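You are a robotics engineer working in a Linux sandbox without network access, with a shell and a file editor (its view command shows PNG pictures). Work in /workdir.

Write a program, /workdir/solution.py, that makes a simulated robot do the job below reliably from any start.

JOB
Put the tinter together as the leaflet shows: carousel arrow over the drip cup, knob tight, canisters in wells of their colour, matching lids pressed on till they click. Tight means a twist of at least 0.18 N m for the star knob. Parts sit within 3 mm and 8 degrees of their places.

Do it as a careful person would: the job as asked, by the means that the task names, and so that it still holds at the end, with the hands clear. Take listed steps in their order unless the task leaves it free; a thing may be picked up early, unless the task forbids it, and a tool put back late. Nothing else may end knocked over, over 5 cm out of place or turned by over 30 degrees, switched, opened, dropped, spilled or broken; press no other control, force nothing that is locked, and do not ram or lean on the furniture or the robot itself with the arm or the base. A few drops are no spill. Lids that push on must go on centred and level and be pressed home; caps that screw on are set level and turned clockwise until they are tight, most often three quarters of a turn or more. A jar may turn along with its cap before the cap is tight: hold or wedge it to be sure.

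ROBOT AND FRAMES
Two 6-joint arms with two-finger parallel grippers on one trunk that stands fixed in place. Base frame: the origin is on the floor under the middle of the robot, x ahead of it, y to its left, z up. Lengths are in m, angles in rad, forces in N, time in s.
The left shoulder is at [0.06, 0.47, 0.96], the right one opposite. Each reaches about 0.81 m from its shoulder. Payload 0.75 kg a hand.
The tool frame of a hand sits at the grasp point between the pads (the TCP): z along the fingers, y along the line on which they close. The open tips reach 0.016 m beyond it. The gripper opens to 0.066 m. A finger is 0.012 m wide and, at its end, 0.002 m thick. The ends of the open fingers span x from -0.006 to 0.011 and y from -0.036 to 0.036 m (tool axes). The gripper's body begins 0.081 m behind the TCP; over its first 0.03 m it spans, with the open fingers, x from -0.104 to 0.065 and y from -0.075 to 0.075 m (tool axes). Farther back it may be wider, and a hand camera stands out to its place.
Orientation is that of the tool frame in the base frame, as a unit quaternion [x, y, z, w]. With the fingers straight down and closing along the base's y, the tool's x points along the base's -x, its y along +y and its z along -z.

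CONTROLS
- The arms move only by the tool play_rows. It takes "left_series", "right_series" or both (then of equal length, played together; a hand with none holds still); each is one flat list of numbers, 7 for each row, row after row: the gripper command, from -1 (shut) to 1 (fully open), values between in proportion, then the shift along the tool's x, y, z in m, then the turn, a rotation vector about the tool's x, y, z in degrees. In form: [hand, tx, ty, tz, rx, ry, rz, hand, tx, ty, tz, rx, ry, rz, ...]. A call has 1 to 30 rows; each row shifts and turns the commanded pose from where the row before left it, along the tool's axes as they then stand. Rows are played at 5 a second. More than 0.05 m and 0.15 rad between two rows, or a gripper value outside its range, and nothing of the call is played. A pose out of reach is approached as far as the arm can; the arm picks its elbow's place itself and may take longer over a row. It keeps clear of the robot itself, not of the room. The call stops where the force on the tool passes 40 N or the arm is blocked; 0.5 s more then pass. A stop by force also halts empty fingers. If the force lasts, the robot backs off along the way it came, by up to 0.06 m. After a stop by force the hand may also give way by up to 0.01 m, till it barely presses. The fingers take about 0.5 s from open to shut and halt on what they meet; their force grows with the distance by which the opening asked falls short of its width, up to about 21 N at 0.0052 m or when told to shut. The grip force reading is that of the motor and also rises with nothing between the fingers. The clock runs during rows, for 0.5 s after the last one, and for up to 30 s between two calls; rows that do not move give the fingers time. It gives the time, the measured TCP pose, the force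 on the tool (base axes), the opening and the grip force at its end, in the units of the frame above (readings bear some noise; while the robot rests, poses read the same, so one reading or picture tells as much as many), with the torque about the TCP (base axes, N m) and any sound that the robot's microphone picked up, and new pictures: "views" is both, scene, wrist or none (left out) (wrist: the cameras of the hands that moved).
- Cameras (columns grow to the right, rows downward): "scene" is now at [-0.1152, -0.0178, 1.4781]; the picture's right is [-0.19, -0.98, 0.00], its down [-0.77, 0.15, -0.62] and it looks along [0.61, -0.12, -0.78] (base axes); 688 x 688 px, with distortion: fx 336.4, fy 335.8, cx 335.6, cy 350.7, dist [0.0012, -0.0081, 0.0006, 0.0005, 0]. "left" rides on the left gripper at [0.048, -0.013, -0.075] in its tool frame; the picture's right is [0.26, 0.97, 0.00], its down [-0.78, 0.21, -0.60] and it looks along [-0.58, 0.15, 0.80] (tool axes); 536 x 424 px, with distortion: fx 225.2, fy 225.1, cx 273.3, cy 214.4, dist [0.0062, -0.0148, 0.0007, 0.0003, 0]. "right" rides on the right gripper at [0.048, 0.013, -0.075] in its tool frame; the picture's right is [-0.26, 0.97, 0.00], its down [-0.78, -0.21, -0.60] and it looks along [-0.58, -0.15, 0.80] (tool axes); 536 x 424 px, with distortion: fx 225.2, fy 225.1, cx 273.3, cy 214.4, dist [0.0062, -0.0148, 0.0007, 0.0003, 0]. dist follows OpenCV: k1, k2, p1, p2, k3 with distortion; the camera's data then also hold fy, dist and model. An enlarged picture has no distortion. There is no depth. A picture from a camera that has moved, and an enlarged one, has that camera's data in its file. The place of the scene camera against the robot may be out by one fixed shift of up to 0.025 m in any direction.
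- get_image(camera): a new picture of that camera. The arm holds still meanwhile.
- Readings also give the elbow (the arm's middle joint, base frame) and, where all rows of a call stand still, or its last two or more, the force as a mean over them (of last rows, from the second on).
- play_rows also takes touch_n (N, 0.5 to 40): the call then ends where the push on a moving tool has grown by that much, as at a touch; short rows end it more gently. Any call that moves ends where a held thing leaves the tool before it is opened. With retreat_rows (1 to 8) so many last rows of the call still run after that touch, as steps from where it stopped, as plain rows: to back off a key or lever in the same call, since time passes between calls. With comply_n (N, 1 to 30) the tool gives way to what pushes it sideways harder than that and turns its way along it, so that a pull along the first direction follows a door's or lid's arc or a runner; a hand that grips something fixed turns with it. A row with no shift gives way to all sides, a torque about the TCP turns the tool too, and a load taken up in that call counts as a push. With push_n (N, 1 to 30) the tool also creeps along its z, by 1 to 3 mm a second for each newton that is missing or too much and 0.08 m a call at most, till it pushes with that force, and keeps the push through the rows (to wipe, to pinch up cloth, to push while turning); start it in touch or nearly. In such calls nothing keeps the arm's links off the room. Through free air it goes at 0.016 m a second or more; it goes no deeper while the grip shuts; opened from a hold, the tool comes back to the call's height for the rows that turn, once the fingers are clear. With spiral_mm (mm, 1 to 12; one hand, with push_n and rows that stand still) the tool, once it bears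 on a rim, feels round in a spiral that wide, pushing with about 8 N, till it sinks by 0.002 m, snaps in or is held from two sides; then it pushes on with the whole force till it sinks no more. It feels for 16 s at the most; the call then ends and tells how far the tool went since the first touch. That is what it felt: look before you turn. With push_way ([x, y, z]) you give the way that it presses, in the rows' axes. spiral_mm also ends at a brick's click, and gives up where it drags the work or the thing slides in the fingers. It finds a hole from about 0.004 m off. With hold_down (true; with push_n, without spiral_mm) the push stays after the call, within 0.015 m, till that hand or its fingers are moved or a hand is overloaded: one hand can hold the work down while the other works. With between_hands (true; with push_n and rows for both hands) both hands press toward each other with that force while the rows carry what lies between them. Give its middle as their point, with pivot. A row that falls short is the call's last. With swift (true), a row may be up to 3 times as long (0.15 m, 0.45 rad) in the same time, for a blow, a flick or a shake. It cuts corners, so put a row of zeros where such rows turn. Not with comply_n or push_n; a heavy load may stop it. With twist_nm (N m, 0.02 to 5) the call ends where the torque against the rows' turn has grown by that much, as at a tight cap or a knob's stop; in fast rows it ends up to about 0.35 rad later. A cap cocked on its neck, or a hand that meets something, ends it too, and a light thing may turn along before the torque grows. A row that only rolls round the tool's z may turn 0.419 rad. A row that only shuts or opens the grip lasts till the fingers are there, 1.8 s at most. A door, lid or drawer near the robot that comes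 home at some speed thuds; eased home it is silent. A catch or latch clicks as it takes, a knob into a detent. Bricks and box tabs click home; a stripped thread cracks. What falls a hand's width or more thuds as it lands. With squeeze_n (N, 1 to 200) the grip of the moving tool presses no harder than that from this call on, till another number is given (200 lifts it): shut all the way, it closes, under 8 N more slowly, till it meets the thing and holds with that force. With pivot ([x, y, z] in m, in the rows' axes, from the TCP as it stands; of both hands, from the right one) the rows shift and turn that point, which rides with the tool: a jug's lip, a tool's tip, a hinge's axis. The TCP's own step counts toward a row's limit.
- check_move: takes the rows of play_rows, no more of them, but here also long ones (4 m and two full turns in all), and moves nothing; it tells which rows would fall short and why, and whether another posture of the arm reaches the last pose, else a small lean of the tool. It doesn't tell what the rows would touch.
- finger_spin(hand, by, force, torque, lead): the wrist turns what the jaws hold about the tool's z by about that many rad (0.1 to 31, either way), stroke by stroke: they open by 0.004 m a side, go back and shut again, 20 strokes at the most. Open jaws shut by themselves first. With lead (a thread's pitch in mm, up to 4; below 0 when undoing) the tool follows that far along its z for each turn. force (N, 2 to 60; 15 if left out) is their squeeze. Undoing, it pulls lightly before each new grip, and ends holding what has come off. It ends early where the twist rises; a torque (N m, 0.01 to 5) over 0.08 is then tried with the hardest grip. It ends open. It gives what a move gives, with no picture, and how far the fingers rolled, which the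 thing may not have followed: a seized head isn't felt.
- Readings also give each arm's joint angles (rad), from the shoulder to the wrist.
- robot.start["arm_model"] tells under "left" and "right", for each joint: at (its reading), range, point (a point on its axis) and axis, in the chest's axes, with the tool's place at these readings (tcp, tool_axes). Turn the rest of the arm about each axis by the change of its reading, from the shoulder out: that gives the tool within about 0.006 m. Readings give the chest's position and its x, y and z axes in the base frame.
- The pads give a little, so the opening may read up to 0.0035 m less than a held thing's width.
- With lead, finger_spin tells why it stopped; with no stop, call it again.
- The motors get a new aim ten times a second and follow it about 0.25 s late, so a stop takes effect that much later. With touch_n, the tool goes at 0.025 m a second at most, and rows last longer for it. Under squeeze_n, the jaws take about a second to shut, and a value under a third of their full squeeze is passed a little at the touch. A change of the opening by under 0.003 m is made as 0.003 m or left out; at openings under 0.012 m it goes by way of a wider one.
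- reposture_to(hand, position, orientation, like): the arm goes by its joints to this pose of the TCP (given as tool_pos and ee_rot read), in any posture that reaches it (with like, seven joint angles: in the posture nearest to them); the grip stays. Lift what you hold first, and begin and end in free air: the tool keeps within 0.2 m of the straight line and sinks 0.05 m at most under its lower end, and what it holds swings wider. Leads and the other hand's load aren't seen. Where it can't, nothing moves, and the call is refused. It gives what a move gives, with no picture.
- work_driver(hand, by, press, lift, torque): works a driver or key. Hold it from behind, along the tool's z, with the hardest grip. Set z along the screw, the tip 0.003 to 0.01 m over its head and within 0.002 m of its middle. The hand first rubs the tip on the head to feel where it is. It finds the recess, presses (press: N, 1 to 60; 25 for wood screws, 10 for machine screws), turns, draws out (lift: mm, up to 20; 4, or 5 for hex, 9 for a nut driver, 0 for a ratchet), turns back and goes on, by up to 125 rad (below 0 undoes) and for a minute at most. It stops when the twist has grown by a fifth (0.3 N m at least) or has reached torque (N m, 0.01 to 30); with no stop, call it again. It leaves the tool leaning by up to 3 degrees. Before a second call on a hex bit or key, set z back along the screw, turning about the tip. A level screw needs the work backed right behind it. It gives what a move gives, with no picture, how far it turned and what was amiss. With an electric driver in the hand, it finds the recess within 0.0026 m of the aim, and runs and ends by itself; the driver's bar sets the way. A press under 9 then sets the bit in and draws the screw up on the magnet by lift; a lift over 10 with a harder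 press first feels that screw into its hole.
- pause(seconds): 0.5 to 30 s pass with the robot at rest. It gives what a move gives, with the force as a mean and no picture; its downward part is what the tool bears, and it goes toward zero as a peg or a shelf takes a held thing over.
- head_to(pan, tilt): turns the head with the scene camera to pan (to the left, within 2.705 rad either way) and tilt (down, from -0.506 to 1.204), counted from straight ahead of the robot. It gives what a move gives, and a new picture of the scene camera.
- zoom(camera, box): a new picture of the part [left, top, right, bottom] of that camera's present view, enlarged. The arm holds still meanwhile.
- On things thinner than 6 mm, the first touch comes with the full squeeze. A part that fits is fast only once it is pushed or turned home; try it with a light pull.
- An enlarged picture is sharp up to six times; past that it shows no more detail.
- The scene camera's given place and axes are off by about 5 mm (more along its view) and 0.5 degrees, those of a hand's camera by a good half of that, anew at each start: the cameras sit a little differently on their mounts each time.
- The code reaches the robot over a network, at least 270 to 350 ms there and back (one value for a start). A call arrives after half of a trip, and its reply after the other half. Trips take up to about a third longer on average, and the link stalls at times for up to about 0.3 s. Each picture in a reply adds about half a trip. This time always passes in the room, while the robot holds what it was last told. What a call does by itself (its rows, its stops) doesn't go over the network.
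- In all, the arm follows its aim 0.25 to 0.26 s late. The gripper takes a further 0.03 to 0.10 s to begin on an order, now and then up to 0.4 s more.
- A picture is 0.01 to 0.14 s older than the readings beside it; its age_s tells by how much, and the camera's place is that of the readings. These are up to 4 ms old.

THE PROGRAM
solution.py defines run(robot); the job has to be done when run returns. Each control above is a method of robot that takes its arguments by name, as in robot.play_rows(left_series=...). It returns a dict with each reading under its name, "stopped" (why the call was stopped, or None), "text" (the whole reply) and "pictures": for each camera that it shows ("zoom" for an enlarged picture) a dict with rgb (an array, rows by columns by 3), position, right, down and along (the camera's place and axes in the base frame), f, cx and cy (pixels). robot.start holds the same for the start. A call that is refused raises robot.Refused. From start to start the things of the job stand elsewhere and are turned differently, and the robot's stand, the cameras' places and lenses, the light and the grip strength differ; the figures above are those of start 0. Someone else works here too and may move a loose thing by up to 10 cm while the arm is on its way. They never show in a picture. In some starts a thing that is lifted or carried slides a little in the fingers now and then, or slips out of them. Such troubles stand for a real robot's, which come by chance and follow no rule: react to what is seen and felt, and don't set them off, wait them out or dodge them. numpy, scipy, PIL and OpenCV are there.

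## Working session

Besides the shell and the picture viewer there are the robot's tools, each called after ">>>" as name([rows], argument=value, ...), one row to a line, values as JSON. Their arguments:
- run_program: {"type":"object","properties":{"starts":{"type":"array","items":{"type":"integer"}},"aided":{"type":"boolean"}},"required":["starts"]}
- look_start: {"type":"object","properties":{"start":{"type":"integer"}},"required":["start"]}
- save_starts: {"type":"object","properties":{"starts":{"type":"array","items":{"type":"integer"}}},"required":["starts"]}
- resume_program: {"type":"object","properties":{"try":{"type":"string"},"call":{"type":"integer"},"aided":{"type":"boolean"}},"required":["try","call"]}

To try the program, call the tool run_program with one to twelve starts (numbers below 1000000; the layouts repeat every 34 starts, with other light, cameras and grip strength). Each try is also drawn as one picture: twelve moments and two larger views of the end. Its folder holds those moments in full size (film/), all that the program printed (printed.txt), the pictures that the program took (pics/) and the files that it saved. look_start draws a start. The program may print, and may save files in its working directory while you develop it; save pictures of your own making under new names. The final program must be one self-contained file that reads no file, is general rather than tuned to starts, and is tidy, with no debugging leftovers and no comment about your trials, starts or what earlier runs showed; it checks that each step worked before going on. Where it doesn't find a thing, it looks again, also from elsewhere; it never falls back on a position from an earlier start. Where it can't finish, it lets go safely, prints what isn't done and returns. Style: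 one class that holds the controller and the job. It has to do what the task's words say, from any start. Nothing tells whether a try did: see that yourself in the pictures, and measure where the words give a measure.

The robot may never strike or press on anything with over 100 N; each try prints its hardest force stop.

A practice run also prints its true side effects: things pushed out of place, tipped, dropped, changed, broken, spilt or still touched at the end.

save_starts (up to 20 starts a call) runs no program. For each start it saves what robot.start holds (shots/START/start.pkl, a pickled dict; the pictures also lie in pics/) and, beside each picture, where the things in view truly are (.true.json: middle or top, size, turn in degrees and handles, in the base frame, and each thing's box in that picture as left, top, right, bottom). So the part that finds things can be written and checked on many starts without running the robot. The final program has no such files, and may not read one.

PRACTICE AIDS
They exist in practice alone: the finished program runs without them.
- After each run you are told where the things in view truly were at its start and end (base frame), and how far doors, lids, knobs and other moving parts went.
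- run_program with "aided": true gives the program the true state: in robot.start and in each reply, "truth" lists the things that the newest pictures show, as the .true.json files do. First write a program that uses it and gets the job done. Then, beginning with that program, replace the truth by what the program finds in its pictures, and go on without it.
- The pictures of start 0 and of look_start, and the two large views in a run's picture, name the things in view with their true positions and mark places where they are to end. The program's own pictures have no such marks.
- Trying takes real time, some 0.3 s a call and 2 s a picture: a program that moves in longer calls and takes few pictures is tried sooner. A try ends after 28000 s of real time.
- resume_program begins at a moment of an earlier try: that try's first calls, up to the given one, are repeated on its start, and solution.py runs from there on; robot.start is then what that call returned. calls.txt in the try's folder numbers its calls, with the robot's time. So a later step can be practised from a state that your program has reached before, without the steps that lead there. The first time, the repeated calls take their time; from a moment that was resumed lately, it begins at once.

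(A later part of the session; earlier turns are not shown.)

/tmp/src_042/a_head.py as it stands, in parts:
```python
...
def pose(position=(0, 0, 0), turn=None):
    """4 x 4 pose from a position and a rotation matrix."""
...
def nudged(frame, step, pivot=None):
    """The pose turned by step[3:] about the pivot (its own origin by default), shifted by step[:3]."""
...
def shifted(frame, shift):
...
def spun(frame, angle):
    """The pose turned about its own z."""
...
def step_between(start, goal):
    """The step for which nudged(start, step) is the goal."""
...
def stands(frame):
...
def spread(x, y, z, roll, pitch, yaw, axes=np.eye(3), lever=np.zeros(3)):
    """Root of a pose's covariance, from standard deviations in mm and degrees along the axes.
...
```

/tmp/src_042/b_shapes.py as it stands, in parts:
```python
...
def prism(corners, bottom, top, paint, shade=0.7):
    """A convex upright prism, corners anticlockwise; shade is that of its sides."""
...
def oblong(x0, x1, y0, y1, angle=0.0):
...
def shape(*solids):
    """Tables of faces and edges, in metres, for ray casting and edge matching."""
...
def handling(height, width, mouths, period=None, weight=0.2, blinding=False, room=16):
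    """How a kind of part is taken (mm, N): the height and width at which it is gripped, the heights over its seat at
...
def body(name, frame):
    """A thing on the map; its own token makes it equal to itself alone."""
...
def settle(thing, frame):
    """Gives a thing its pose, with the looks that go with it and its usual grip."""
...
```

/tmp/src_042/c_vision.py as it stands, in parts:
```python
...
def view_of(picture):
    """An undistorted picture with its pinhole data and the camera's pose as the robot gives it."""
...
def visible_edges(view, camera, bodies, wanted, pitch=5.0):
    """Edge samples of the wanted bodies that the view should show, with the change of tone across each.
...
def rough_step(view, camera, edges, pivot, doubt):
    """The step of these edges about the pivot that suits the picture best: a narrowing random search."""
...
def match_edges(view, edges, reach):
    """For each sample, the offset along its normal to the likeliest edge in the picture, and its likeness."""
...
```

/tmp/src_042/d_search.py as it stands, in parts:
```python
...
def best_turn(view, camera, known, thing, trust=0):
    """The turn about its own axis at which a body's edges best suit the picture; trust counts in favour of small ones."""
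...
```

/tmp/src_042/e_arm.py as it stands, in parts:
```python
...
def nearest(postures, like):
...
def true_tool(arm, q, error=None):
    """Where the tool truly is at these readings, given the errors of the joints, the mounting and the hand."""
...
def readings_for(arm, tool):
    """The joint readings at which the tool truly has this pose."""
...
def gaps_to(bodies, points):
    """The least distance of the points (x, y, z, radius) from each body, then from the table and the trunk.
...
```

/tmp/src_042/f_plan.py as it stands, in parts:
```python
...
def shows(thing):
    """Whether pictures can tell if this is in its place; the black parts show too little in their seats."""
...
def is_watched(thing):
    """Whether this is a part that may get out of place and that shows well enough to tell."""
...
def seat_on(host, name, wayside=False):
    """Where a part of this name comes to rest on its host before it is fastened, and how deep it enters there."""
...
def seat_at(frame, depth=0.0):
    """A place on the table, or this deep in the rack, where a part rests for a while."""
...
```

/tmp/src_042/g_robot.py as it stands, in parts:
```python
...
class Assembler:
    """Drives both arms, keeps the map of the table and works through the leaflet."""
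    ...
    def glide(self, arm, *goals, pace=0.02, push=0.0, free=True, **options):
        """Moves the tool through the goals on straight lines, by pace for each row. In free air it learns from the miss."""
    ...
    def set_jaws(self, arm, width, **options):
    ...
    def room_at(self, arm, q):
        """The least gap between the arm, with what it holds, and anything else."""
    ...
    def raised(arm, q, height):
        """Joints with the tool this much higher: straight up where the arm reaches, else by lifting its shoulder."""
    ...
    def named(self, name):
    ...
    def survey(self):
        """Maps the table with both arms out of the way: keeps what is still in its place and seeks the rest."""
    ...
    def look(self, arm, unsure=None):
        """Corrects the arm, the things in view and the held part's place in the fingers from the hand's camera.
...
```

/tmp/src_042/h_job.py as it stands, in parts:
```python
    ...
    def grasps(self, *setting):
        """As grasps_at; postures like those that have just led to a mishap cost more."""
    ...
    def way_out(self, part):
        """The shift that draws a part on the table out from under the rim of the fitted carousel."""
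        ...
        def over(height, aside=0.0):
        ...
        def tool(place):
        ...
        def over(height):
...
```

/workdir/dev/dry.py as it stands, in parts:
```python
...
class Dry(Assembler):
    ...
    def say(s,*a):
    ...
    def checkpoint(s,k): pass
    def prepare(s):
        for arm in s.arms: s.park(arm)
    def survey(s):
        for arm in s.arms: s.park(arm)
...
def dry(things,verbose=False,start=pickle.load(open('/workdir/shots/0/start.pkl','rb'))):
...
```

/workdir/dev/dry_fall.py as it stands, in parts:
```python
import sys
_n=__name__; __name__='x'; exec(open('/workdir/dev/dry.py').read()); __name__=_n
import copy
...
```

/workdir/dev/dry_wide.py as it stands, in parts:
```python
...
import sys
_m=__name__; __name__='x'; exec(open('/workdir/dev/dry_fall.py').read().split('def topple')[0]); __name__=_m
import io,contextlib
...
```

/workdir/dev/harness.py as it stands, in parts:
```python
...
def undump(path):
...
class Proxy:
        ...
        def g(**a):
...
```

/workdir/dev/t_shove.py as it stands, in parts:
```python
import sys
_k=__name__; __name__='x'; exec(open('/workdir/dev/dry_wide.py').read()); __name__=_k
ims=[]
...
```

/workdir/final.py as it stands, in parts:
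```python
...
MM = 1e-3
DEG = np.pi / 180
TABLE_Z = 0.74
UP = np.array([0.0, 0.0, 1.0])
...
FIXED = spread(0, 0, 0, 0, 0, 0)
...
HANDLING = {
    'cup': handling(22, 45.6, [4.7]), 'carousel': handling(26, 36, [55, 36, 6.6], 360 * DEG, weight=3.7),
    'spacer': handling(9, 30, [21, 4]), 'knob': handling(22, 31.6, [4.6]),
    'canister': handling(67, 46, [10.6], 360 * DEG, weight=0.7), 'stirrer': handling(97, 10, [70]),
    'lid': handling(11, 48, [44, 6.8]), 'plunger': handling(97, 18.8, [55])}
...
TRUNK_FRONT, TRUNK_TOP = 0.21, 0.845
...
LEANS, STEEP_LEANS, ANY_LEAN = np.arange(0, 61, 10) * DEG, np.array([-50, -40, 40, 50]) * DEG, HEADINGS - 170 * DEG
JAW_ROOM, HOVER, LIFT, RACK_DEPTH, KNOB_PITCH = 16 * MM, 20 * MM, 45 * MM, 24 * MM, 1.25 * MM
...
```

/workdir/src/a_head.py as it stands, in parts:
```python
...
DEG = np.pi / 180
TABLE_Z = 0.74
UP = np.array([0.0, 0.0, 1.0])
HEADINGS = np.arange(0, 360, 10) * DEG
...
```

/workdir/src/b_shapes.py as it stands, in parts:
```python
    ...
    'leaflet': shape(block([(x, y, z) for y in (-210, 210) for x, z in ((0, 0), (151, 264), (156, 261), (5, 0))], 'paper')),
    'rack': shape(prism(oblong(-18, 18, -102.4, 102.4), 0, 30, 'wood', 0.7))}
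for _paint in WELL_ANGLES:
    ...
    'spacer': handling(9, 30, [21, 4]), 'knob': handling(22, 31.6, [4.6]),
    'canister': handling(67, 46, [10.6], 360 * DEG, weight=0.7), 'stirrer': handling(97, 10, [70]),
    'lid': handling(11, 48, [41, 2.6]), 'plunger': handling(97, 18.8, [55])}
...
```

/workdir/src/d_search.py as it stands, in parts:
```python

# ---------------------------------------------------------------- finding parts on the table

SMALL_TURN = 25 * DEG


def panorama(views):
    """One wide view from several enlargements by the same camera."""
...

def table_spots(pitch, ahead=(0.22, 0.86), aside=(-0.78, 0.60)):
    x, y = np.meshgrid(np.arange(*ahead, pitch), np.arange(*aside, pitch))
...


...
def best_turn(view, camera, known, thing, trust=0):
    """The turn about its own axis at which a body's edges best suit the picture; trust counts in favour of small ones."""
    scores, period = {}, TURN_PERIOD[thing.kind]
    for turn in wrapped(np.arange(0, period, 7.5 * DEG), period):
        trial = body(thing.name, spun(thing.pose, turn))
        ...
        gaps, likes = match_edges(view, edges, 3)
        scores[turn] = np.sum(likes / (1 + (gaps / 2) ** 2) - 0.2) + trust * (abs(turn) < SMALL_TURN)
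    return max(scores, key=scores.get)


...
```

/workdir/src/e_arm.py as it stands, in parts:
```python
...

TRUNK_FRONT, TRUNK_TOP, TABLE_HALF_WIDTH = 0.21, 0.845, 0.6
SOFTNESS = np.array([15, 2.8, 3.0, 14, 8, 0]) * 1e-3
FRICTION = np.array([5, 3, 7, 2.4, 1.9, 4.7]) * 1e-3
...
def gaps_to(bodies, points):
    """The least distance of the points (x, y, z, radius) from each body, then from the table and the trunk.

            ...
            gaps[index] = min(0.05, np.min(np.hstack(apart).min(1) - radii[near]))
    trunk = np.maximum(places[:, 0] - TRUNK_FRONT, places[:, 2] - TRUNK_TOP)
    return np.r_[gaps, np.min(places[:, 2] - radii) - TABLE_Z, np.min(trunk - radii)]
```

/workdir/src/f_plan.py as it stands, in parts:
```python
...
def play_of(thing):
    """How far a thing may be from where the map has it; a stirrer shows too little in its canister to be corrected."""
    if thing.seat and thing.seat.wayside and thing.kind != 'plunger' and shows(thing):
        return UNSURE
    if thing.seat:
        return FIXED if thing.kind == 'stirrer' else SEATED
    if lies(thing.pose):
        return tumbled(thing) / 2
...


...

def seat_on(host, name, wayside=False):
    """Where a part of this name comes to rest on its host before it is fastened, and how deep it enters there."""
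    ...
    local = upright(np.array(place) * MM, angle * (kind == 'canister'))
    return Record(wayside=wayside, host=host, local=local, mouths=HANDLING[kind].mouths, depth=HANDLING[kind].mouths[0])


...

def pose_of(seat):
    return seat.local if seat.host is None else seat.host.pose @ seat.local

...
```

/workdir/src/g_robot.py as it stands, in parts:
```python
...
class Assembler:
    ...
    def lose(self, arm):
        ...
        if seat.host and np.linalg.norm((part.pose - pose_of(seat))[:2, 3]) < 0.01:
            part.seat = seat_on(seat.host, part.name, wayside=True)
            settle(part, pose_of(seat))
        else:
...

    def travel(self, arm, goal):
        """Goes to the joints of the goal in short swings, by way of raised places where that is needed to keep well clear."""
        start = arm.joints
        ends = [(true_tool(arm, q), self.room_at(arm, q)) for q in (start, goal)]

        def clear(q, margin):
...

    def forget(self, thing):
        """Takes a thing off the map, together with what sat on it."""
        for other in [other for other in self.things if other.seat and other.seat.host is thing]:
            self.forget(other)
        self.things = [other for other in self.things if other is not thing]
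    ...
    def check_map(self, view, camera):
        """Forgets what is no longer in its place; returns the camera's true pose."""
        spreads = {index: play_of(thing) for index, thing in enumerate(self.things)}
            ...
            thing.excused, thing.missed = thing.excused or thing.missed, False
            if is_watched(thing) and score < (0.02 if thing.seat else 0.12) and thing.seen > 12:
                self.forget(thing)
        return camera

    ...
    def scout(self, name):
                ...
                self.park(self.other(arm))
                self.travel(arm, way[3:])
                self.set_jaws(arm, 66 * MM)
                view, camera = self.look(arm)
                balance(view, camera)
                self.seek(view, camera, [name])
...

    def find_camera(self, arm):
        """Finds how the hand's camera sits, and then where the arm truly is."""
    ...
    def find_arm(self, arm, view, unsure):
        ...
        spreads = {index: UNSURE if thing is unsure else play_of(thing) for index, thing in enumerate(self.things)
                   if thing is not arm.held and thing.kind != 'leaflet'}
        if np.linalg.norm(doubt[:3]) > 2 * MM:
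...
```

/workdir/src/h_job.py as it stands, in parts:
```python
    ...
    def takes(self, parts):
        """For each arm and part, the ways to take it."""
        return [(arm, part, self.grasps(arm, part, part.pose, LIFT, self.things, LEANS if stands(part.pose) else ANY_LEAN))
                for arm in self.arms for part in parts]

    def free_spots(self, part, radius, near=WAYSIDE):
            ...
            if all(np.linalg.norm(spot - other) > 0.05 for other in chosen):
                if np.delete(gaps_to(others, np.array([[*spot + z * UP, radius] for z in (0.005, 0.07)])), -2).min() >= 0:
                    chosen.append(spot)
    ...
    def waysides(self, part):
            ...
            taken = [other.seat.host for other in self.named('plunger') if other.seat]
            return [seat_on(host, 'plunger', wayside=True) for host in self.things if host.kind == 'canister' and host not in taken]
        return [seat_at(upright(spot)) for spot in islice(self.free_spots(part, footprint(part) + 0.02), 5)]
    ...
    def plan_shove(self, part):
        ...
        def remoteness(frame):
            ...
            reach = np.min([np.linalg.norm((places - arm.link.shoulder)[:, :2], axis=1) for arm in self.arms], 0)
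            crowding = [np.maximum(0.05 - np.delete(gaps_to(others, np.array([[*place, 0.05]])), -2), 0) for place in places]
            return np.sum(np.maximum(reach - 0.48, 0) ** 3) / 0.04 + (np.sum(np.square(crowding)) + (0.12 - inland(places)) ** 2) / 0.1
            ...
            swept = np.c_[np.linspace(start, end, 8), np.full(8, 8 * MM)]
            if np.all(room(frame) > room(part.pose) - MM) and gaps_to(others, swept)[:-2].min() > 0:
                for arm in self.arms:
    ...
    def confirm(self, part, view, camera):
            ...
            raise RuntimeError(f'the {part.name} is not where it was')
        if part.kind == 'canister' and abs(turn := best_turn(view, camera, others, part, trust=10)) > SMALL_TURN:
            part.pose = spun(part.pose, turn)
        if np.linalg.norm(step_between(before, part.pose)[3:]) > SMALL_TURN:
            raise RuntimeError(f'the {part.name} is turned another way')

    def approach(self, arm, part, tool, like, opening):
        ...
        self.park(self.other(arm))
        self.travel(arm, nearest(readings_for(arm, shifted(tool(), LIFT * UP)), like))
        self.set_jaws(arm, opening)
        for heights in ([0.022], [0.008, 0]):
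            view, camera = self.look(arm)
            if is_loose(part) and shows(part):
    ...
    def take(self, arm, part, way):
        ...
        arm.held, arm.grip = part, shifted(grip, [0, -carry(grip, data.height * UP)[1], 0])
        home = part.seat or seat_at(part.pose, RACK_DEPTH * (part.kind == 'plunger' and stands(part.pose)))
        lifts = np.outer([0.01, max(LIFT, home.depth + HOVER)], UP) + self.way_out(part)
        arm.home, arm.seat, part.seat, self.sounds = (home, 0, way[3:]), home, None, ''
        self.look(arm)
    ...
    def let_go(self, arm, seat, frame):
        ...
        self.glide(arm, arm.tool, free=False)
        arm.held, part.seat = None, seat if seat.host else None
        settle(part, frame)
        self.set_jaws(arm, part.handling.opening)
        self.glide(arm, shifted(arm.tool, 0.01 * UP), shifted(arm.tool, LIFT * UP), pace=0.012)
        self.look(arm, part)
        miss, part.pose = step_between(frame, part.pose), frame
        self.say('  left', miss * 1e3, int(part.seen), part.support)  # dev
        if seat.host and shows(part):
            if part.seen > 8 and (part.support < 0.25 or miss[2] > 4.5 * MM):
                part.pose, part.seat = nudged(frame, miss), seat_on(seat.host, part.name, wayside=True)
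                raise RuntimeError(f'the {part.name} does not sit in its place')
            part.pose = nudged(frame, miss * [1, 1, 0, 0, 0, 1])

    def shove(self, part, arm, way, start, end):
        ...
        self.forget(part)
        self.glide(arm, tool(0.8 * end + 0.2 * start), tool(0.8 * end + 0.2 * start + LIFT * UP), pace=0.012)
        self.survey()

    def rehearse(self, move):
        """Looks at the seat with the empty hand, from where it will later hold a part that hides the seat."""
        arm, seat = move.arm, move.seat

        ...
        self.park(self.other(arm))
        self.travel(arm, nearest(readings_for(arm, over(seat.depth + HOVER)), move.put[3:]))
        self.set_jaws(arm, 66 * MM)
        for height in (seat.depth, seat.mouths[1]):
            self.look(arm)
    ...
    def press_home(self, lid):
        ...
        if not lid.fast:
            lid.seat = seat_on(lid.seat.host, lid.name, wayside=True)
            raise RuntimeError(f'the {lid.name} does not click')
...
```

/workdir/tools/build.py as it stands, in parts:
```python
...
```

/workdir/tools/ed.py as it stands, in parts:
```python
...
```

```bash
cd /workdir && python - <<'E'
exec(open('tools/ed.py').read())
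# 1
sub('h_',"""        self.travel(arm, nearest(readings_for(arm, shifted(tool(), LIFT * UP)), like))
        self.set_jaws(arm, opening)
""","""        self.set_jaws(arm, opening)
        self.travel(arm, nearest(readings_for(arm, shifted(tool(), LIFT * UP)), like))
""")
sub('h_',"""        self.travel(arm, nearest(readings_for(arm, over(seat.depth + HOVER)), move.put[3:]))
        self.set_jaws(arm, 66 * MM)
""","""        self.set_jaws(arm, 66 * MM)
        self.travel(arm, nearest(readings_for(arm, over(seat.depth + HOVER)), move.put[3:]))
""")
sub('g_',"""                self.travel(arm, way[3:])
                self.set_jaws(arm, 66 * MM)
""","""                self.set_jaws(arm, 66 * MM)
                self.travel(arm, way[3:])
""")
sub('g_',"""        ends = [(true_tool(arm, q), self.room_at(arm, q)) for q in (start, goal)]
""","""        ends = [(arm.tool, self.room_at(arm, start)), (true_tool(arm, goal), max(self.room_at(arm, goal), 0))]
""")
# 2
sub('b_',"'canister': handling(67,","'canister': handling(69,")
sub('d_',"""trust counts in favour of small ones.""","""trust counts in favour of none.""")
sub('d_',"np.arange(0, period, 7.5 * DEG)","np.arange(0, period, 4 * DEG)")
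sub('d_',"trust * (abs(turn) < SMALL_TURN)","trust * (turn == 0)")
sub('d_',"""SMALL_TURN = 25 * DEG


""","")
sub('d_',"""# ---------------------------------------------------------------- finding parts on the table

""","""# ---------------------------------------------------------------- finding parts on the table

""")
sub('h_',"""        if part.kind == 'canister' and abs(turn := best_turn(view, camera, others, part, trust=10)) > SMALL_TURN:
            part.pose = spun(part.pose, turn)
        if np.linalg.norm(step_between(before, part.pose)[3:]) > SMALL_TURN:
""","""        if part.kind == 'canister':
            part.pose = spun(part.pose, best_turn(view, camera, others, part, trust=10))
            self.say('  barrel', step_between(before, part.pose)[3:] / DEG)  # dev
        if np.linalg.norm(step_between(before, part.pose)[3:]) > 25 * DEG:
""")
# 3
sub('h_',"""        arm.held, part.seat = None, seat if seat.host else None
        settle(part, frame)
        self.set_jaws(arm, part.handling.opening)
        self.glide(arm, shifted(arm.tool, 0.01 * UP), shifted(arm.tool, LIFT * UP), pace=0.012)
        self.look(arm, part)
        miss, part.pose = step_between(frame, part.pose), frame
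        self.say('  left', miss * 1e3, int(part.seen), part.support)  # dev
        if seat.host and shows(part):
            if part.seen > 8 and (part.support < 0.25 or miss[2] > 4.5 * MM):
                part.pose, part.seat = nudged(frame, miss), seat_on(seat.host, part.name, wayside=True)
                raise RuntimeError(f'the {part.name} does not sit in its place')
            part.pose = nudged(frame, miss * [1, 1, 0, 0, 0, 1])
""","""        arm.held, part.seat = None, seat.host and perch(seat)
        settle(part, frame)
        self.set_jaws(arm, part.handling.opening)
        self.rise(arm)
        self.look(arm, part)
        miss = step_between(frame, part.pose) * bool(seat.host and shows(part))
        self.say('  left', step_between(frame, part.pose) * 1e3, int(part.seen), part.support)  # dev
        if miss.any() and part.seen > 8 and (part.support < 0.25 or miss[2] > 3.5 * MM or np.hypot(*miss[3:5]) > 2 * DEG):
            raise RuntimeError(f'the {part.name} does not sit in its place')
        part.pose, part.seat = nudged(frame, miss * [1, 1, 0, 0, 0, 1]), seat.host and seat
""")
sub('g_',"""    def travel(self, arm, goal):""","""    def rise(self, arm):
        \"\"\"Lifts the empty hand clear of what it has worked on.\"\"\"
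        self.glide(arm, shifted(arm.tool, 0.01 * UP), true_tool(arm, self.raised(arm, arm.joints, LIFT)), pace=0.012)

    def travel(self, arm, goal):""")
sub('h_',"""        self.glide(arm, shifted(arm.tool, 0.01 * UP), shifted(arm.tool, LIFT * UP), pace=0.012)
        self.say('  gap'""","""        self.rise(arm)
        self.say('  gap'""")
sub('h_',"""        self.glide(arm, tool(0.8 * end + 0.2 * start), tool(0.8 * end + 0.2 * start + LIFT * UP), pace=0.012)
""","""        self.glide(arm, tool(0.8 * end + 0.2 * start), pace=0.012)
        self.rise(arm)
""")
sub('f_',"""def seat_on(host, name, wayside=False):""","""def seat_on(host, name):""")
sub('f_',"""    return Record(wayside=wayside, host=host, local=local, mouths=HANDLING[kind].mouths, depth=HANDLING[kind].mouths[0])
""","""    return Record(wayside=False, host=host, local=local, mouths=HANDLING[kind].mouths, depth=HANDLING[kind].mouths[0])


def perch(seat):
    \"\"\"The same seat for a part that does not count as fitted there.\"\"\"
    return Record(**{**vars(seat), 'wayside': True})
""")
sub('g_',"""            part.seat = seat_on(seat.host, part.name, wayside=True)
""","""            part.seat = perch(seat)
""")
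sub('h_',"seat_on(host, 'plunger', wayside=True)","perch(seat_on(host, 'plunger'))")
sub('h_',"lid.seat = seat_on(lid.seat.host, lid.name, wayside=True)","lid.seat = perch(lid.seat)")
sub('f_',"""def pose_of(seat):""","""def home_of(part):
    \"\"\"The seat that a part has now.\"\"\"
    return part.seat or seat_at(part.pose, RACK_DEPTH * (part.kind == 'plunger' and stands(part.pose)))


def lift_for(part):
    \"\"\"How high a part has to be lifted to come well clear of its seat.\"\"\"
    return max(LIFT, home_of(part).depth + HOVER)


def pose_of(seat):""")
sub('h_',"""        return [(arm, part, self.grasps(arm, part, part.pose, LIFT, self.things, LEANS if stands(part.pose) else ANY_LEAN))
""","""        return [(arm, part, self.grasps(arm, part, part.pose, lift_for(part), self.things, LEANS if stands(part.pose) else ANY_LEAN))
""")
sub('h_',"""        home = part.seat or seat_at(part.pose, RACK_DEPTH * (part.kind == 'plunger' and stands(part.pose)))
        lifts = np.outer([0.01, max(LIFT, home.depth + HOVER)], UP) + self.way_out(part)
""","""        home, lifts = home_of(part), np.outer([0.01, lift_for(part)], UP) + self.way_out(part)
""")
# 4
sub('g_',"""            if is_watched(thing) and score < (0.02 if thing.seat else 0.12) and thing.seen > 12:
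                self.forget(thing)
""","""            if is_watched(thing) and thing.seen > 12 and score < 0.12:
                if score < 0.02 or not thing.seat:
                    self.forget(thing)
                elif not thing.fast and not self.borne_by(thing):
                    thing.seat = perch(thing.seat)
""")
sub('g_',"""    def forget(self, thing):
        \"\"\"Takes a thing off the map, together with what sat on it.\"\"\"
        for other in [other for other in self.things if other.seat and other.seat.host is thing]:
""","""    def borne_by(self, host):
        return [thing for thing in self.things if thing.seat and thing.seat.host is host]

    def forget(self, thing):
        \"\"\"Takes a thing off the map, together with what sat on it.\"\"\"
        for other in self.borne_by(thing):
""")
sub('g_',"Forgets what is no longer in its place; returns the camera's true pose.","Forgets what is no longer in its place and notes what sits badly; returns the camera's true pose.")
# 5
sub('b_',"""    'rack': shape(""","""    'trunk': shape(prism(oblong(-200, 176, -600, 600), 770, 835, 'disc')),
    'rack': shape(""")
sub('e_',"""TRUNK_FRONT, TRUNK_TOP, TABLE_HALF_WIDTH = 0.21, 0.845, 0.6
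""","")
sub('a_',"TABLE_Z = 0.74\n","TABLE_Z, TABLE_HALF_WIDTH = 0.74, 0.6\n")
sub('e_',"then from the table and the trunk.","and last from the table.")
sub('e_',"""    trunk = np.maximum(places[:, 0] - TRUNK_FRONT, places[:, 2] - TRUNK_TOP)
    return np.r_[gaps, np.min(places[:, 2] - radii) - TABLE_Z, np.min(trunk - radii)]
""","""    return np.r_[gaps, np.min(places[:, 2] - radii) - TABLE_Z]
""")
sub('h_',"if np.delete(gaps_to(others, np.array([[*spot + z * UP, radius] for z in (0.005, 0.07)])), -2).min() >= 0:","if gaps_to(others, np.array([[*spot + z * UP, radius] for z in (0.005, 0.07)]))[:-1].min() >= 0:")
sub('h_',"np.delete(gaps_to(others, np.array([[*place, 0.05]])), -2)","gaps_to(others, np.array([[*place, 0.05]]))[:-1]")
sub('h_',"gaps_to(others, swept)[:-2]","gaps_to(others, swept)[:-1]")
sub('d_',"ahead=(0.22, 0.86)","ahead=(0.17, 0.86)")
sub('f_',"""    if thing.seat and thing.seat.wayside and thing.kind != 'plunger' and shows(thing):
        return UNSURE
    if thing.seat:
        return FIXED if thing.kind == 'stirrer' else SEATED
""","""    if thing.kind == 'trunk' or thing.kind == 'stirrer' and thing.seat:
        return FIXED
    if thing.seat:
        return UNSURE if thing.seat.wayside and thing.kind != 'plunger' and shows(thing) else SEATED
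""")
sub('g_',"thing.kind != 'leaflet'}","thing.kind not in ('leaflet', 'trunk')}")
sub('g_',"""    def find_camera(self, arm):""","""    def find_trunk(self):
        \"\"\"Puts the robot's own trunk on the map, which is shifted against the base frame as the scene camera is.\"\"\"
        view, trunk = view_of(self.robot.start['pictures']['scene']), body('trunk', np.eye(4))
        camera = self.scene_error @ view.given
        edges = visible_edges(view, camera, [trunk], [0])
        trunk.pose = nudged(trunk.pose, rough_step(view, camera, edges, np.zeros(3), spread(15, 0, 0, 0, 0, 0)))
        self.say('trunk', trunk.pose[:3, 3] * 1e3)  # dev
        self.things.append(trunk)

    def find_camera(self, arm):""")
sub('h_',"""        self.survey()
        for arm in self.arms:
            self.find_camera(arm)
""","""        self.survey()
        self.find_trunk()
        for arm in self.arms:
            self.find_camera(arm)
""")
E
grep -n "TRUNK\|SMALL_TURN\|wayside=True\|\[:-2\]" src/*.py dev/*.py | grep -v src_v1; python tools/build.py
```

```text
src/f_plan.py:107:    return Record(wayside=True, host=None, local=frame, mouths=[depth] if depth else [], depth=depth)
dev/dry_fall.py:29:        if g[:-2].min()>0 and g[-1]>0: break
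dev/dry_wide.py:16:    return g[:-2].min()>0 and g[-1]>0.004
dev/t_shove.py:16:    cv2.line(im,px([TRUNK_FRONT,-1]),px([TRUNK_FRONT,1]),(0,0,0)); cv2.circle(im,px([.06,-.47]),int(.76*900),(0,200,200)); cv2.putText(im,a,(4,14),0,.5,(0,0,0))
2003 lines, longest 145
```

```bash
cd /workdir && python - <<'E'
exec(open('tools/ed.py').read())
sub('h_',"""        miss = step_between(frame, part.pose) * bool(seat.host and shows(part))
        self.say('  left', step_between(frame, part.pose) * 1e3, int(part.seen), part.support)  # dev
        if miss.any() and part.seen > 8 and (part.support < 0.25 or miss[2] > 3.5 * MM or np.hypot(*miss[3:5]) > 2 * DEG):
            raise RuntimeError(f'the {part.name} does not sit in its place')
        part.pose, part.seat = nudged(frame, miss * [1, 1, 0, 0, 0, 1]), seat.host and seat
""","""        miss = step_between(frame, part.pose)
        self.say('  left', miss * 1e3, int(part.seen), part.support)  # dev
        if seat.host and shows(part):
            if part.seen > 8 and (part.support < 0.25 or miss[2] > 3.5 * MM or np.hypot(*miss[3:5]) > 2 * DEG):
                raise RuntimeError(f'the {part.name} does not sit in its place')
            frame = nudged(frame, miss * [1, 1, 0, 0, 0, 1])
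        part.pose, part.seat = frame, seat.host and seat
""")
sub('/workdir/dev/dry_fall.py',"if g[:-2].min()>0 and g[-1]>0: break","if g[:-1].min()>0: break")
sub('/workdir/dev/dry_wide.py',"return g[:-2].min()>0 and g[-1]>0.004","return g[:-1].min()>0")
sub('/workdir/dev/t_shove.py',"cv2.line(im,px([TRUNK_FRONT,-1]),px([TRUNK_FRONT,1]),(0,0,0)); ","")
sub('/workdir/dev/dry.py',"""    def prepare(s):
""","""    def prepare(s):
        if not s.named('trunk'): s.things.append(body('trunk',np.eye(4)))
""")
E
cat > dev/t_trunk.py <<'E'
exec(open('/workdir/dev/replay.py').read())
for l,d in enumerate(sorted(glob.glob('/workdir/runs/03[4-9]*')+glob.glob('/workdir/runs/04*'))):
    fs=sorted(glob.glob(d+'/state_*.pkl'),key=lambda f:int(f.split('_')[-1][:-4]))
    if not fs or int(fs[0].split('_')[-1][:-4])>14: continue
    _,st,start=undump(fs[0]); j=Assembler.__new__(Assembler); vars(j).update(st); j.robot=Record(start=start); j.say=lambda *a:None
    j.find_trunk(); x=j.things[-1].pose[0,3]
    _,last,_=undump(fs[-1])
    view=view_of(start['pictures']['scene']); e=visible_edges(view,j.scene_error@view.given,[j.things[-1]],[0]); g,lk=match_edges(view,e,4)
    print(d[-14:],'trunk %.1f'%(x*1e3),'arms',[round(a.error[6]*1e3,1) for a in last['arms']],len(g),np.sum((abs(g)<1.5)&(lk>.3)),'base x %.1f'%(j.named('base')[0].pose[0,3]*1e3-540))
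E
python dev/t_trunk.py
```

```text
s/035_start210 trunk 9.2 arms [np.float64(6.6), np.float64(16.2)] 66 20 base x 10.9
s/035_start211 trunk 13.8 arms [np.float64(17.2), np.float64(8.4)] 60 36 base x 14.4
s/035_start212 trunk -11.5 arms [np.float64(-2.8), np.float64(-15.2)] 85 36 base x -10.7
s/035_start213 trunk 10.6 arms [np.float64(10.7), np.float64(9.5)] 65 40 base x 10.9
s/036_start223 trunk -11.9 arms [np.float64(-14.6), np.float64(-15.0)] 89 46 base x -11.5
s/036_start224 trunk -12.9 arms [np.float64(-16.3), np.float64(-16.7)] 114 41 base x -12.1
s/036_start225 trunk 7.4 arms [np.float64(2.0), np.float64(15.3)] 73 38 base x 7.0
s/036_start226 trunk 0.0 arms [np.float64(-1.2), np.float64(2.5)] 73 41 base x -0.1
s/036_start227 trunk -11.1 arms [np.float64(-11.3), np.float64(-5.5)] 55 41 base x -9.9
s/036_start228 trunk 4.4 arms [np.float64(1.8), np.float64(0.6)] 61 42 base x 4.5
s/036_start229 trunk -16.6 arms [np.float64(-23.1), np.float64(-22.3)] 54 36 base x -16.1
s/036_start230 trunk -7.4 arms [np.float64(-4.3), np.float64(-10.1)] 120 41 base x -5.3
s/038_start231 trunk 5.6 arms [np.float64(0.0), np.float64(3.1)] 68 51 base x 6.2
s/038_start232 trunk -1.3 arms [np.float64(-5.0), np.float64(12.1)] 71 40 base x -0.7
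s/038_start233 trunk -1.7 arms [np.float64(4.6), np.float64(-5.2)] 75 44 base x -1.2
s/038_start234 trunk -2.7 arms [np.float64(0.4), np.float64(-4.1)] 60 42 base x -1.7
uns/041_start1 trunk 17.3 arms [np.float64(17.4), np.float64(20.0)] 92 34 base x 18.1
uns/041_start2 trunk 10.9 arms [np.float64(14.1), np.float64(17.9)] 94 41 base x 12.4
uns/042_start1 trunk 17.3 arms [np.float64(19.1), np.float64(19.6)] 92 34 base x 18.1
ns/042_start10 trunk 9.3 arms [np.float64(17.2), np.float64(21.6)] 121 41 base x 9.9
ns/042_start11 trunk 7.1 arms [np.float64(11.4), np.float64(4.0)] 121 22 base x 5.9
```

```bash
cd /workdir && for r in 041_start2 042_start10 042_start11; do echo == $r; grep -v "look \|survey\|above\|PECK\|travel\|seen \[" runs/$r/trace.txt | tail -28 | cut -c1-210; done
```

```text
== 041_start2
587 t998   seek blue canister (np.float64(0.28), [0.699, -0.189, 0.814], np.float64(-1.0))
587 t998 == checkpoint 7
587 t998 MISHAP no hand can bring the part to its place
590 t998 == checkpoint 7
590 t998 MISHAP no hand can bring the part to its place
593 t998 == checkpoint 7
593 t998 MISHAP no hand can bring the part to its place
596 t998 == checkpoint 7
596 t998 MISHAP no hand can bring the part to its place
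599 t998 == checkpoint 7
599 t998 MISHAP no hand can bring the part to its place
602 t998 == checkpoint 7
602 t998 MISHAP no hand can bring the part to its place
605 t998 == checkpoint 7
605 t998 MISHAP no hand can bring the part to its place
608 t998 == checkpoint 7
608 t998 MISHAP no hand can bring the part to its place
611 t998 == checkpoint 7
611 t998 MISHAP no hand can bring the part to its place
614 t998 == checkpoint 7
614 t998 MISHAP no hand can bring the part to its place
617 t998 == checkpoint 7
617 t998 MISHAP no hand can bring the part to its place
620 t998 == checkpoint 7
620 t998 MISHAP no hand can bring the part to its place
623 t998 == checkpoint 7
623 t998 MISHAP no hand can bring the part to its place
623 t998 == checkpoint 99
== 042_start10
1012 t1793   seek stirrer
1012 t1793 == checkpoint 11
1012 t1793 MISHAP the stirrer is not to be seen
1015 t1793   seek stirrer
1015 t1793 == checkpoint 11
1015 t1793 MISHAP the stirrer is not to be seen
1018 t1793   seek stirrer
1018 t1793 == checkpoint 11
1018 t1793 MISHAP the stirrer is not to be seen
1021 t1793   seek stirrer
1021 t1793 == checkpoint 11
1021 t1793 MISHAP the stirrer is not to be seen
1024 t1793   seek stirrer
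1024 t1793 == checkpoint 11
1024 t1793 MISHAP the stirrer is not to be seen
1027 t1793   seek stirrer
1027 t1793 == checkpoint 11
1027 t1793 MISHAP the stirrer is not to be seen
1030 t1793   seek stirrer
1030 t1793 == checkpoint 11
1030 t1793 MISHAP the stirrer is not to be seen
1033 t1793   seek stirrer
1033 t1793 == checkpoint 11
1033 t1793 MISHAP the stirrer is not to be seen
1036 t1793   seek stirrer
1036 t1793 == checkpoint 11
1036 t1793 MISHAP the stirrer is not to be seen
1036 t1793 == checkpoint 99
== 042_start11
525 t902 == checkpoint 7
528 t910   seek yellow canister (np.float64(0.25), [0.254, -0.191, 0.763], np.float64(-0.0))
528 t910 MISHAP no hand can bring the yellow canister to its place
534 t932   seek yellow canister
534 t932 == checkpoint 7
537 t940   seek yellow canister (np.float64(0.21), [0.254, -0.191, 0.763], np.float64(0.0)) (np.float64(0.17), [0.254, -0.191, 0.763], np.float64(-0.0))
537 t940 MISHAP no hand can bring the yellow canister to its place
543 t962   seek yellow canister
543 t962 == checkpoint 7
546 t970   seek yellow canister (np.float64(0.23), [0.255, -0.192, 0.763], np.float64(0.0)) (np.float64(0.19), [0.253, -0.191, 0.762], np.float64(0.0)) (np.float64(0.19), [0.255, -0.191, 0.763], np.float64(-0.0
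546 t970 MISHAP no hand can bring the yellow canister to its place
552 t993   seek yellow canister
552 t993 == checkpoint 7
555 t1001   seek yellow canister (np.float64(0.22), [0.254, -0.191, 0.763], np.float64(0.0)) (np.float64(0.08), [0.191, -0.228, 0.763], np.float64(-0.0))
555 t1001 MISHAP no hand can bring the yellow canister to its place
561 t1025   seek yellow canister
561 t1025 == checkpoint 7
564 t1033   seek yellow canister (np.float64(0.26), [0.255, -0.191, 0.763], np.float64(-0.0)) (np.float64(0.25), [0.255, -0.191, 0.764], np.float64(-0.0))
564 t1033 MISHAP no hand can bring the yellow canister to its place
570 t1055   seek yellow canister
570 t1055 == checkpoint 7
573 t1063   seek yellow canister (np.float64(0.19), [0.257, -0.196, 0.763], np.float64(-0.0)) (np.float64(0.19), [0.255, -0.192, 0.763], np.float64(0.0))
573 t1063 MISHAP no hand can bring the yellow canister to its place
579 t1085   seek yellow canister
579 t1085 == checkpoint 7
582 t1093   seek yellow canister (np.float64(0.21), [0.254, -0.191, 0.763], np.float64(0.0))
582 t1093 MISHAP no hand can bring the yellow canister to its place
585 t1116 == checkpoint 99
```

```bash
cd /workdir && grep -v "look \|  survey\|above\|PECK\|travel\|seen \[" runs/042_start10/trace.txt | grep -n "DROP\|MISHAP\|seek\|shove\|lean" | head -70 | cut -c1-220; grep -v "look \|  survey\|above\|PECK\|travel\|seen \[" runs/042_start11/trace.txt | grep "DROP\|MISHAP\|seek\|shove\|lean" | head -32 | cut -c1-220
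```

```text
4:11 t8 cup left lean/heading [30.0 30.0] 340.00 cost 1.01 1.47 final
6:24 t42 DROPPING cup [463.3 322.2 828.5]
7:25 t44 MISHAP the cup was dropped
8:33 t53   seek cup
10:36 t59   seek cup (np.float64(0.77), [0.472, 0.273, 0.74], np.float64(1.0))
11:36 t59 cup left lean/heading [30.0 230.0] 340.00 cost 1.23 1.49 final
18:61 t94 red lid right lean/heading [30.0 350.0] 320.00 cost 3.01 1.75 [0.0 0.0 1.0 560.0 -448.6 740.0]
22:90 t141 blue lid right lean/heading [20.0 110.0] 100.00 cost 2.06 1.78 [0.0 0.0 1.0 340.0 91.3 740.0]
26:116 t182 stirrer right lean/heading [40.0 340.0] 40.00 cost 1.47 1.26 [0.0 0.0 1.0 420.0 131.2 740.0]
30:143 t226 carousel left lean/heading [40.0 300.0] 300.00 cost 1.25 3.22 final
35:187 t294 spacer left lean/heading [30.0 250.0] 290.00 cost 1.52 2.15 final
40:216 t336 knob left lean/heading [30.0 300.0] 300.00 cost 0.84 1.33 final
45:245 t376 green canister right lean/heading [30.0 120.0] 120.00 cost 1.18 1.14 [0.0 0.0 1.0 300.0 -69.1 740.0]
49:269 t413 green canister left lean/heading [40.0 240.0] 240.00 cost 1.38 1.76 final
51:284 t437 DROPPING green canister [299.4 -72.7 880.1]
52:285 t439 MISHAP the green canister was dropped
53:292 t446   seek green canister (np.float64(0.37), [0.276, -0.035, 0.763], np.float64(0.0))
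55:292 t446 red canister right lean/heading [30.0 240.0] 240.00 cost 1.05 1.69 final
57:296 t456 MISHAP the red canister is not where it was
58:303 t463   seek red canister (np.float64(0.58), [0.439, -0.314, 0.74], np.float64(1.0))
60:303 t463 blue canister right lean/heading [40.0 130.0] 130.00 cost 1.30 1.74 final
64:331 t507 yellow canister right lean/heading [30.0 130.0] 130.00 cost 1.19 1.40 final
67:342 t525 MISHAP the yellow canister slipped out of the fingers
68:350 t534   seek yellow canister (np.float64(0.22), [0.397, -0.087, 0.763], np.float64(0.0))
70:350 t534 green canister left lean/heading [40.0 80.0] 80.00 cost 9.75 1.74 [0.0 0.0 1.0 300.0 171.3 740.0]
74:376 t586 green canister left lean/heading [40.0 240.0] 240.00 cost 1.32 1.80 final
76:391 t611 DROPPING green canister [362.9 136.9 933.6]
77:392 t613 MISHAP the green canister was dropped
78:400 t623   seek green canister (np.float64(0.56), [0.386, 0.235, 0.763], np.float64(0.0)) (np.float64(0.56), [0.386, 0.235, 0.763], np.float64(0.0))
79:400 t623   seek stirrer
81:400 t623 red canister right lean/heading [40.0 240.0] 240.00 cost 1.66 1.64 final
85:426 t668 green canister left lean/heading [-120.0 250.0] 250.00 cost 1.13 1.24 [-0.9 -0.5 0.0 452.0 189.9 763.0]
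89:453 t723 green canister left lean/heading [50.0 70.0] 70.00 cost 1.41 1.62 [0.0 0.0 1.0 300.0 171.0 740.0]
93:480 t770 green canister left lean/heading [30.0 290.0] 290.00 cost 1.83 3.42 final
97:508 t812 shove yellow canister left [5.5 -45.0 140.0] [414.5 -1.6 740.0] [369.5 -79.6 740.0]
98:513 t829 MISHAP the left arm was held up: None
99:522 t839   seek stirrer
101:522 t839 shove yellow canister left [5.1 40.0 320.0] [406.3 -1.3 740.0] [390.6 -89.9 740.0]
102:522 t839 MISHAP the left arm has no free way
103:525 t839   seek stirrer
105:525 t839 shove yellow canister left [6.9 -45.0 140.0] [413.8 -1.9 740.0] [368.8 -79.9 740.0]
106:525 t839 MISHAP the left arm has no free way
107:528 t839   seek stirrer
109:528 t839 shove yellow canister left [6.6 40.0 320.0] [406.2 -1.3 740.0] [390.6 -89.9 740.0]
110:528 t839 MISHAP the left arm has no free way
111:531 t839   seek stirrer
113:531 t839 shove yellow canister left [8.4 -45.0 140.0] [413.7 -1.9 740.0] [368.7 -79.8 740.0]
114:531 t839 MISHAP the left arm has no free way
115:534 t839   seek stirrer
117:534 t839 shove yellow canister left [8.1 40.0 320.0] [406.1 -1.2 740.0] [390.5 -89.9 740.0]
118:534 t839 MISHAP the left arm has no free way
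119:537 t839   seek stirrer
121:537 t839 shove yellow canister left [9.8 -45.0 140.0] [413.6 -1.9 740.0] [368.6 -79.8 740.0]
122:537 t839 MISHAP the left arm has no free way
123:540 t839   seek stirrer (np.float64(0.16), [0.578, -0.239, 0.74], np.float64(1.0))
125:540 t839 shove yellow canister left [9.6 40.0 320.0] [406.1 -1.2 740.0] [390.4 -89.8 740.0]
126:540 t839 MISHAP the left arm has no free way
128:543 t839 shove yellow canister left [7.9 30.0 310.0] [407.6 -0.9 740.0] [391.9 -89.5 740.0]
130:550 t1010 MISHAP the yellow canister is turned another way
132:560 t1023 shove yellow canister left [6.2 40.0 330.0] [404.4 0.0 740.0] [388.8 -88.6 740.0]
133:566 t1041 MISHAP the yellow canister is not where it was
134:576 t1053   seek yellow canister (np.float64(0.23), [0.375, -0.075, 0.763], np.float64(-0.0)) (np.float64(0.1), [0.413, -0.001, 0.763], np.float64(0.0))
136:576 t1053 shove yellow canister left [2.0 30.0 320.0] [391.7 15.4 740.0] [376.0 -73.2 740.0]
137:582 t1074 MISHAP the yellow canister is turned another way
139:590 t1084 shove yellow canister left [2.3 30.0 330.0] [390.9 15.7 740.0] [406.6 -72.9 740.0]
140:608 t1121   seek yellow canister (np.float64(0.5), [0.408, -0.16, 0.763], np.float64(0.0)) (np.float64(0.38), [0.409, -0.162, 0.763], np.float64(-0.1)) (np.float64(0.24), [0.409, -0.077, 0.763], np.float64(-0.0)) (np
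142:608 t1121 yellow canister left lean/heading [60.0 40.0] 40.00 cost 10.10 2.96 [0.0 0.0 1.0 300.0 -168.8 740.0]
150:635 t1175 yellow canister right lean/heading [20.0 150.0] 150.00 cost 1.60 1.58 final
155:664 t1219 stirrer right lean/heading [60.0 70.0] 30.00 cost 2.51 3.38 final
156:673 t1234 MISHAP the stirrer seems to have been moved
10 t6 cup left lean/heading [40.0 290.0] 310.00 cost 1.37 2.26 final
38 t61 carousel left lean/heading [30.0 270.0] 270.00 cost 1.05 1.00 [0.0 0.0 1.0 360.0 86.9 740.0]
64 t101 blue lid right lean/heading [30.0 120.0] 100.00 cost 2.07 1.57 [0.0 0.0 1.0 420.0 -533.1 740.0]
76 t126 DROPPING blue lid [507.3 -253.9 814.9]
77 t128 MISHAP the blue lid was dropped
83 t132   seek blue lid (np.float64(0.62), [0.498, -0.272, 0.74], np.float64(1.0))
83 t132 blue lid right lean/heading [30.0 130.0] 90.00 cost 2.06 1.55 [0.0 0.0 1.0 420.0 -553.0 740.0]
108 t177 carousel right lean/heading [40.0 80.0] 80.00 cost 1.70 1.36 final
153 t241 spacer left lean/heading [30.0 240.0] 230.00 cost 1.52 1.59 [0.0 0.0 1.0 340.0 46.7 740.0]
166 t263 DROPPING spacer [337.4 46.0 788.7]
167 t264 MISHAP the spacer was dropped
174 t271   seek spacer (np.float64(0.41), [0.34, 0.044, 0.74], np.float64(1.0))
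174 t271 spacer right lean/heading [30.0 80.0] 60.00 cost 1.72 1.93 final
206 t316 knob left lean/heading [30.0 310.0] 240.00 cost 1.35 0.90 [0.0 0.0 1.0 340.0 46.9 740.0]
230 t352 knob right lean/heading [30.0 170.0] 60.00 cost 1.09 1.12 final
258 t391 green canister right lean/heading [20.0 90.0] 90.00 cost 1.27 1.21 [0.0 0.0 1.0 340.0 -33.2 740.0]
280 t425 green canister right lean/heading [30.0 10.0] 10.00 cost 1.09 1.37 final
329 t495 MISHAP a pose is out of reach
336 t502 blue canister right lean/heading [30.0 140.0] 140.00 cost 0.98 1.51 final
351 t526 MISHAP the green canister seems to have been moved
370 t551 yellow canister right lean/heading [30.0 190.0] 190.00 cost 1.26 1.26 final
381 t572 DROPPING yellow canister [383.4 -256.7 877.3]
382 t573 MISHAP the yellow canister was dropped
388 t578   seek yellow canister
388 t578 red canister right lean/heading [30.0 210.0] 210.00 cost 1.06 1.15 final
420 t631   seek yellow canister (np.float64(0.11), [0.254, -0.19, 0.763], np.float64(-0.0))
420 t631 MISHAP no hand can bring the yellow canister to its place
426 t656   seek yellow canister
426 t656 blue canister right lean/heading [30.0 130.0] 130.00 cost 1.09 1.49 final
440 t684 MISHAP the blue canister slipped out of the fingers
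448 t694   seek blue canister (np.float64(0.51), [0.271, -0.52, 0.74], np.float64(1.0))
448 t694   seek yellow canister
```

```bash
cd /workdir && grep -v "look \|  survey\|above\|PECK\|travel\|seen \[" runs/042_start10/trace.txt | sed -n 155,215p | cut -c1-220; ls runs/042_start10 | head -5; ls runs/042_start10/*.png runs/042_start10/*.jpg | grep -v look_ | head -80 | tr '\n' ' '
```

```text
664 t1219 stirrer right lean/heading [60.0 70.0] 30.00 cost 2.51 3.38 final
673 t1234 MISHAP the stirrer seems to have been moved
679 t1240 == checkpoint 8
679 t1240 stirrer right lean/heading [40.0 40.0] 300.00 cost 1.35 1.46 final
686 t1254   width 8.8 miss [0.0 0.5 0.6 0.0 -0.7 -0.7] 28 1.00
690 t1260 DROPPING stirrer [637.2 -377.3 880.9]
691 t1261 MISHAP the stirrer was dropped
697 t1266   seek stirrer (np.float64(0.38), [0.586, -0.332, 0.76], np.float64(-0.0)) (np.float64(0.37), [0.586, -0.332, 0.76], np.float64(-0.0)) (np.float64(0.36), [0.586, -0.332, 0.759], np.float64(-0.0)) (np.float64(0.
697 t1266 == checkpoint 8
697 t1266 stirrer right lean/heading [40.0 50.0] 110.00 cost 1.33 1.60 final
706 t1285   width 8.6 miss [0.5 -0.2 -1.0 -3.1 -3.3 -0.3] 27 1.00
723 t1309   left [0.4 0.2 0.1 -4.6 12.7 -0.0] 9 0.44
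723 t1309 == checkpoint 9
723 t1309 stirrer right lean/heading [30.0 90.0] 140.00 cost 1.40 1.28 final
727 t1317   refit stirrer 0.00 0.10 [9.4 -8.0 0.0 0.0 0.0 1040.4]
727 t1317 MISHAP the stirrer is not where it was
735 t1326   seek stirrer
735 t1326 == checkpoint 9
738 t1334   seek stirrer
741 t1339   seek stirrer
744 t1343   seek stirrer
750 t1354   seek stirrer
754 t1362   seek stirrer
759 t1372   seek stirrer
762 t1376   seek stirrer
767 t1385   seek stirrer
770 t1391   seek stirrer
776 t1403   seek stirrer
781 t1413   seek stirrer
788 t1428   seek stirrer
793 t1438   seek stirrer
796 t1442   seek stirrer
799 t1447   seek stirrer
803 t1453   seek stirrer
803 t1453 stirrer right lean/heading [60.0 340.0] 330.00 cost 2.72 3.60 final
812 t1470   width 8.6 miss [1.2 0.2 1.5 2.0 -1.0 1.0] 36 1.00
829 t1494   left [-0.2 -0.3 -0.7 9.0 -7.2 -0.0] 19 0.37
829 t1494 == checkpoint 10
834 t1502   seek stirrer
837 t1507   seek stirrer
840 t1512   seek stirrer
846 t1523   seek stirrer
850 t1530   seek stirrer
855 t1540   seek stirrer
858 t1545   seek stirrer
863 t1554   seek stirrer
866 t1559   seek stirrer
872 t1571   seek stirrer
877 t1581   seek stirrer
884 t1596   seek stirrer
889 t1606   seek stirrer
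892 t1610   seek stirrer
895 t1615   seek stirrer
899 t1622   seek stirrer
899 t1622 stirrer right lean/heading [60.0 180.0] 250.00 cost 2.76 2.90 final
908 t1637   width 8.7 miss [0.8 1.0 0.6 4.0 -1.3 -3.8] 48 0.83
926 t1664   left [-0.1 -0.0 0.2 -0.0 -4.4 -0.0] 17 0.35
926 t1664 == checkpoint 11
929 t1668   seek stirrer
932 t1673   seek stirrer
935 t1677   seek stirrer
calls.txt
film
film.png
log.pkl
look_102.jpg
runs/042_start10/film.png runs/042_start10/scout_36.jpg runs/042_start10/scout_738.jpg runs/042_start10/scout_741.jpg runs/042_start10/scout_744.jpg runs/042_start10/scout_750.jpg runs/042_start10/scout_754.jpg runs/042_start10/scout_759.jpg runs/042_start10/scout_762.jpg runs/042_start10/scout_767.jpg runs/042_start10/scout_770.jpg runs/042_start10/scout_776.jpg runs/042_start10/scout_781.jpg runs/042_start10/scout_788.jpg runs/042_start10/scout_793.jpg runs/042_start10/scout_796.jpg runs/042_start10/scout_799.jpg runs/042_start10/scout_803.jpg runs/042_start10/scout_834.jpg runs/042_start10/scout_837.jpg runs/042_start10/scout_840.jpg runs/042_start10/scout_846.jpg runs/042_start10/scout_850.jpg runs/042_start10/scout_855.jpg runs/042_start10/scout_858.jpg runs/042_start10/scout_863.jpg runs/042_start10/scout_866.jpg runs/042_start10/scout_872.jpg runs/042_start10/scout_877.jpg runs/042_start10/scout_884.jpg runs/042_start10/scout_889.jpg runs/042_start10/scout_892.jpg runs/042_start10/scout_895.jpg runs/042_start10/scout_899.jpg runs/042_start10/scout_929.jpg runs/042_start10/scout_932.jpg runs/042_start10/scout_935.jpg runs/042_start10/scout_941.jpg runs/042_start10/scout_945.jpg runs/042_start10/scout_950.jpg runs/042_start10/scout_953.jpg runs/042_start10/scout_958.jpg runs/042_start10/scout_961.jpg runs/042_start10/scout_967.jpg runs/042_start10/scout_972.jpg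 runs/042_start10/scout_979.jpg runs/042_start10/scout_984.jpg runs/042_start10/scout_987.jpg runs/042_start10/scout_990.jpg runs/042_start10/scout_994.jpg runs/042_start10/survey_1000.jpg runs/042_start10/survey_1003.jpg runs/042_start10/survey_1006.jpg runs/042_start10/survey_1009.jpg runs/042_start10/survey_1012.jpg runs/042_start10/survey_1015.jpg runs/042_start10/survey_1018.jpg runs/042_start10/survey_1021.jpg runs/042_start10/survey_1024.jpg runs/042_start10/survey_1027.jpg runs/042_start10/survey_1030.jpg runs/042_start10/survey_1033.jpg runs/042_start10/survey_1036.jpg runs/042_start10/survey_292.jpg runs/042_start10/survey_303.jpg runs/042_start10/survey_33.jpg runs/042_start10/survey_350.jpg runs/042_start10/survey_400.jpg runs/042_start10/survey_522.jpg runs/042_start10/survey_525.jpg runs/042_start10/survey_528.jpg runs/042_start10/survey_531.jpg runs/042_start10/survey_534.jpg runs/042_start10/survey_537.jpg runs/042_start10/survey_540.jpg runs/042_start10/survey_543.jpg runs/042_start10/survey_560.jpg runs/042_start10/survey_576.jpg runs/042_start10/survey_590.jpg runs/042_start10/survey_608.jpg 
```

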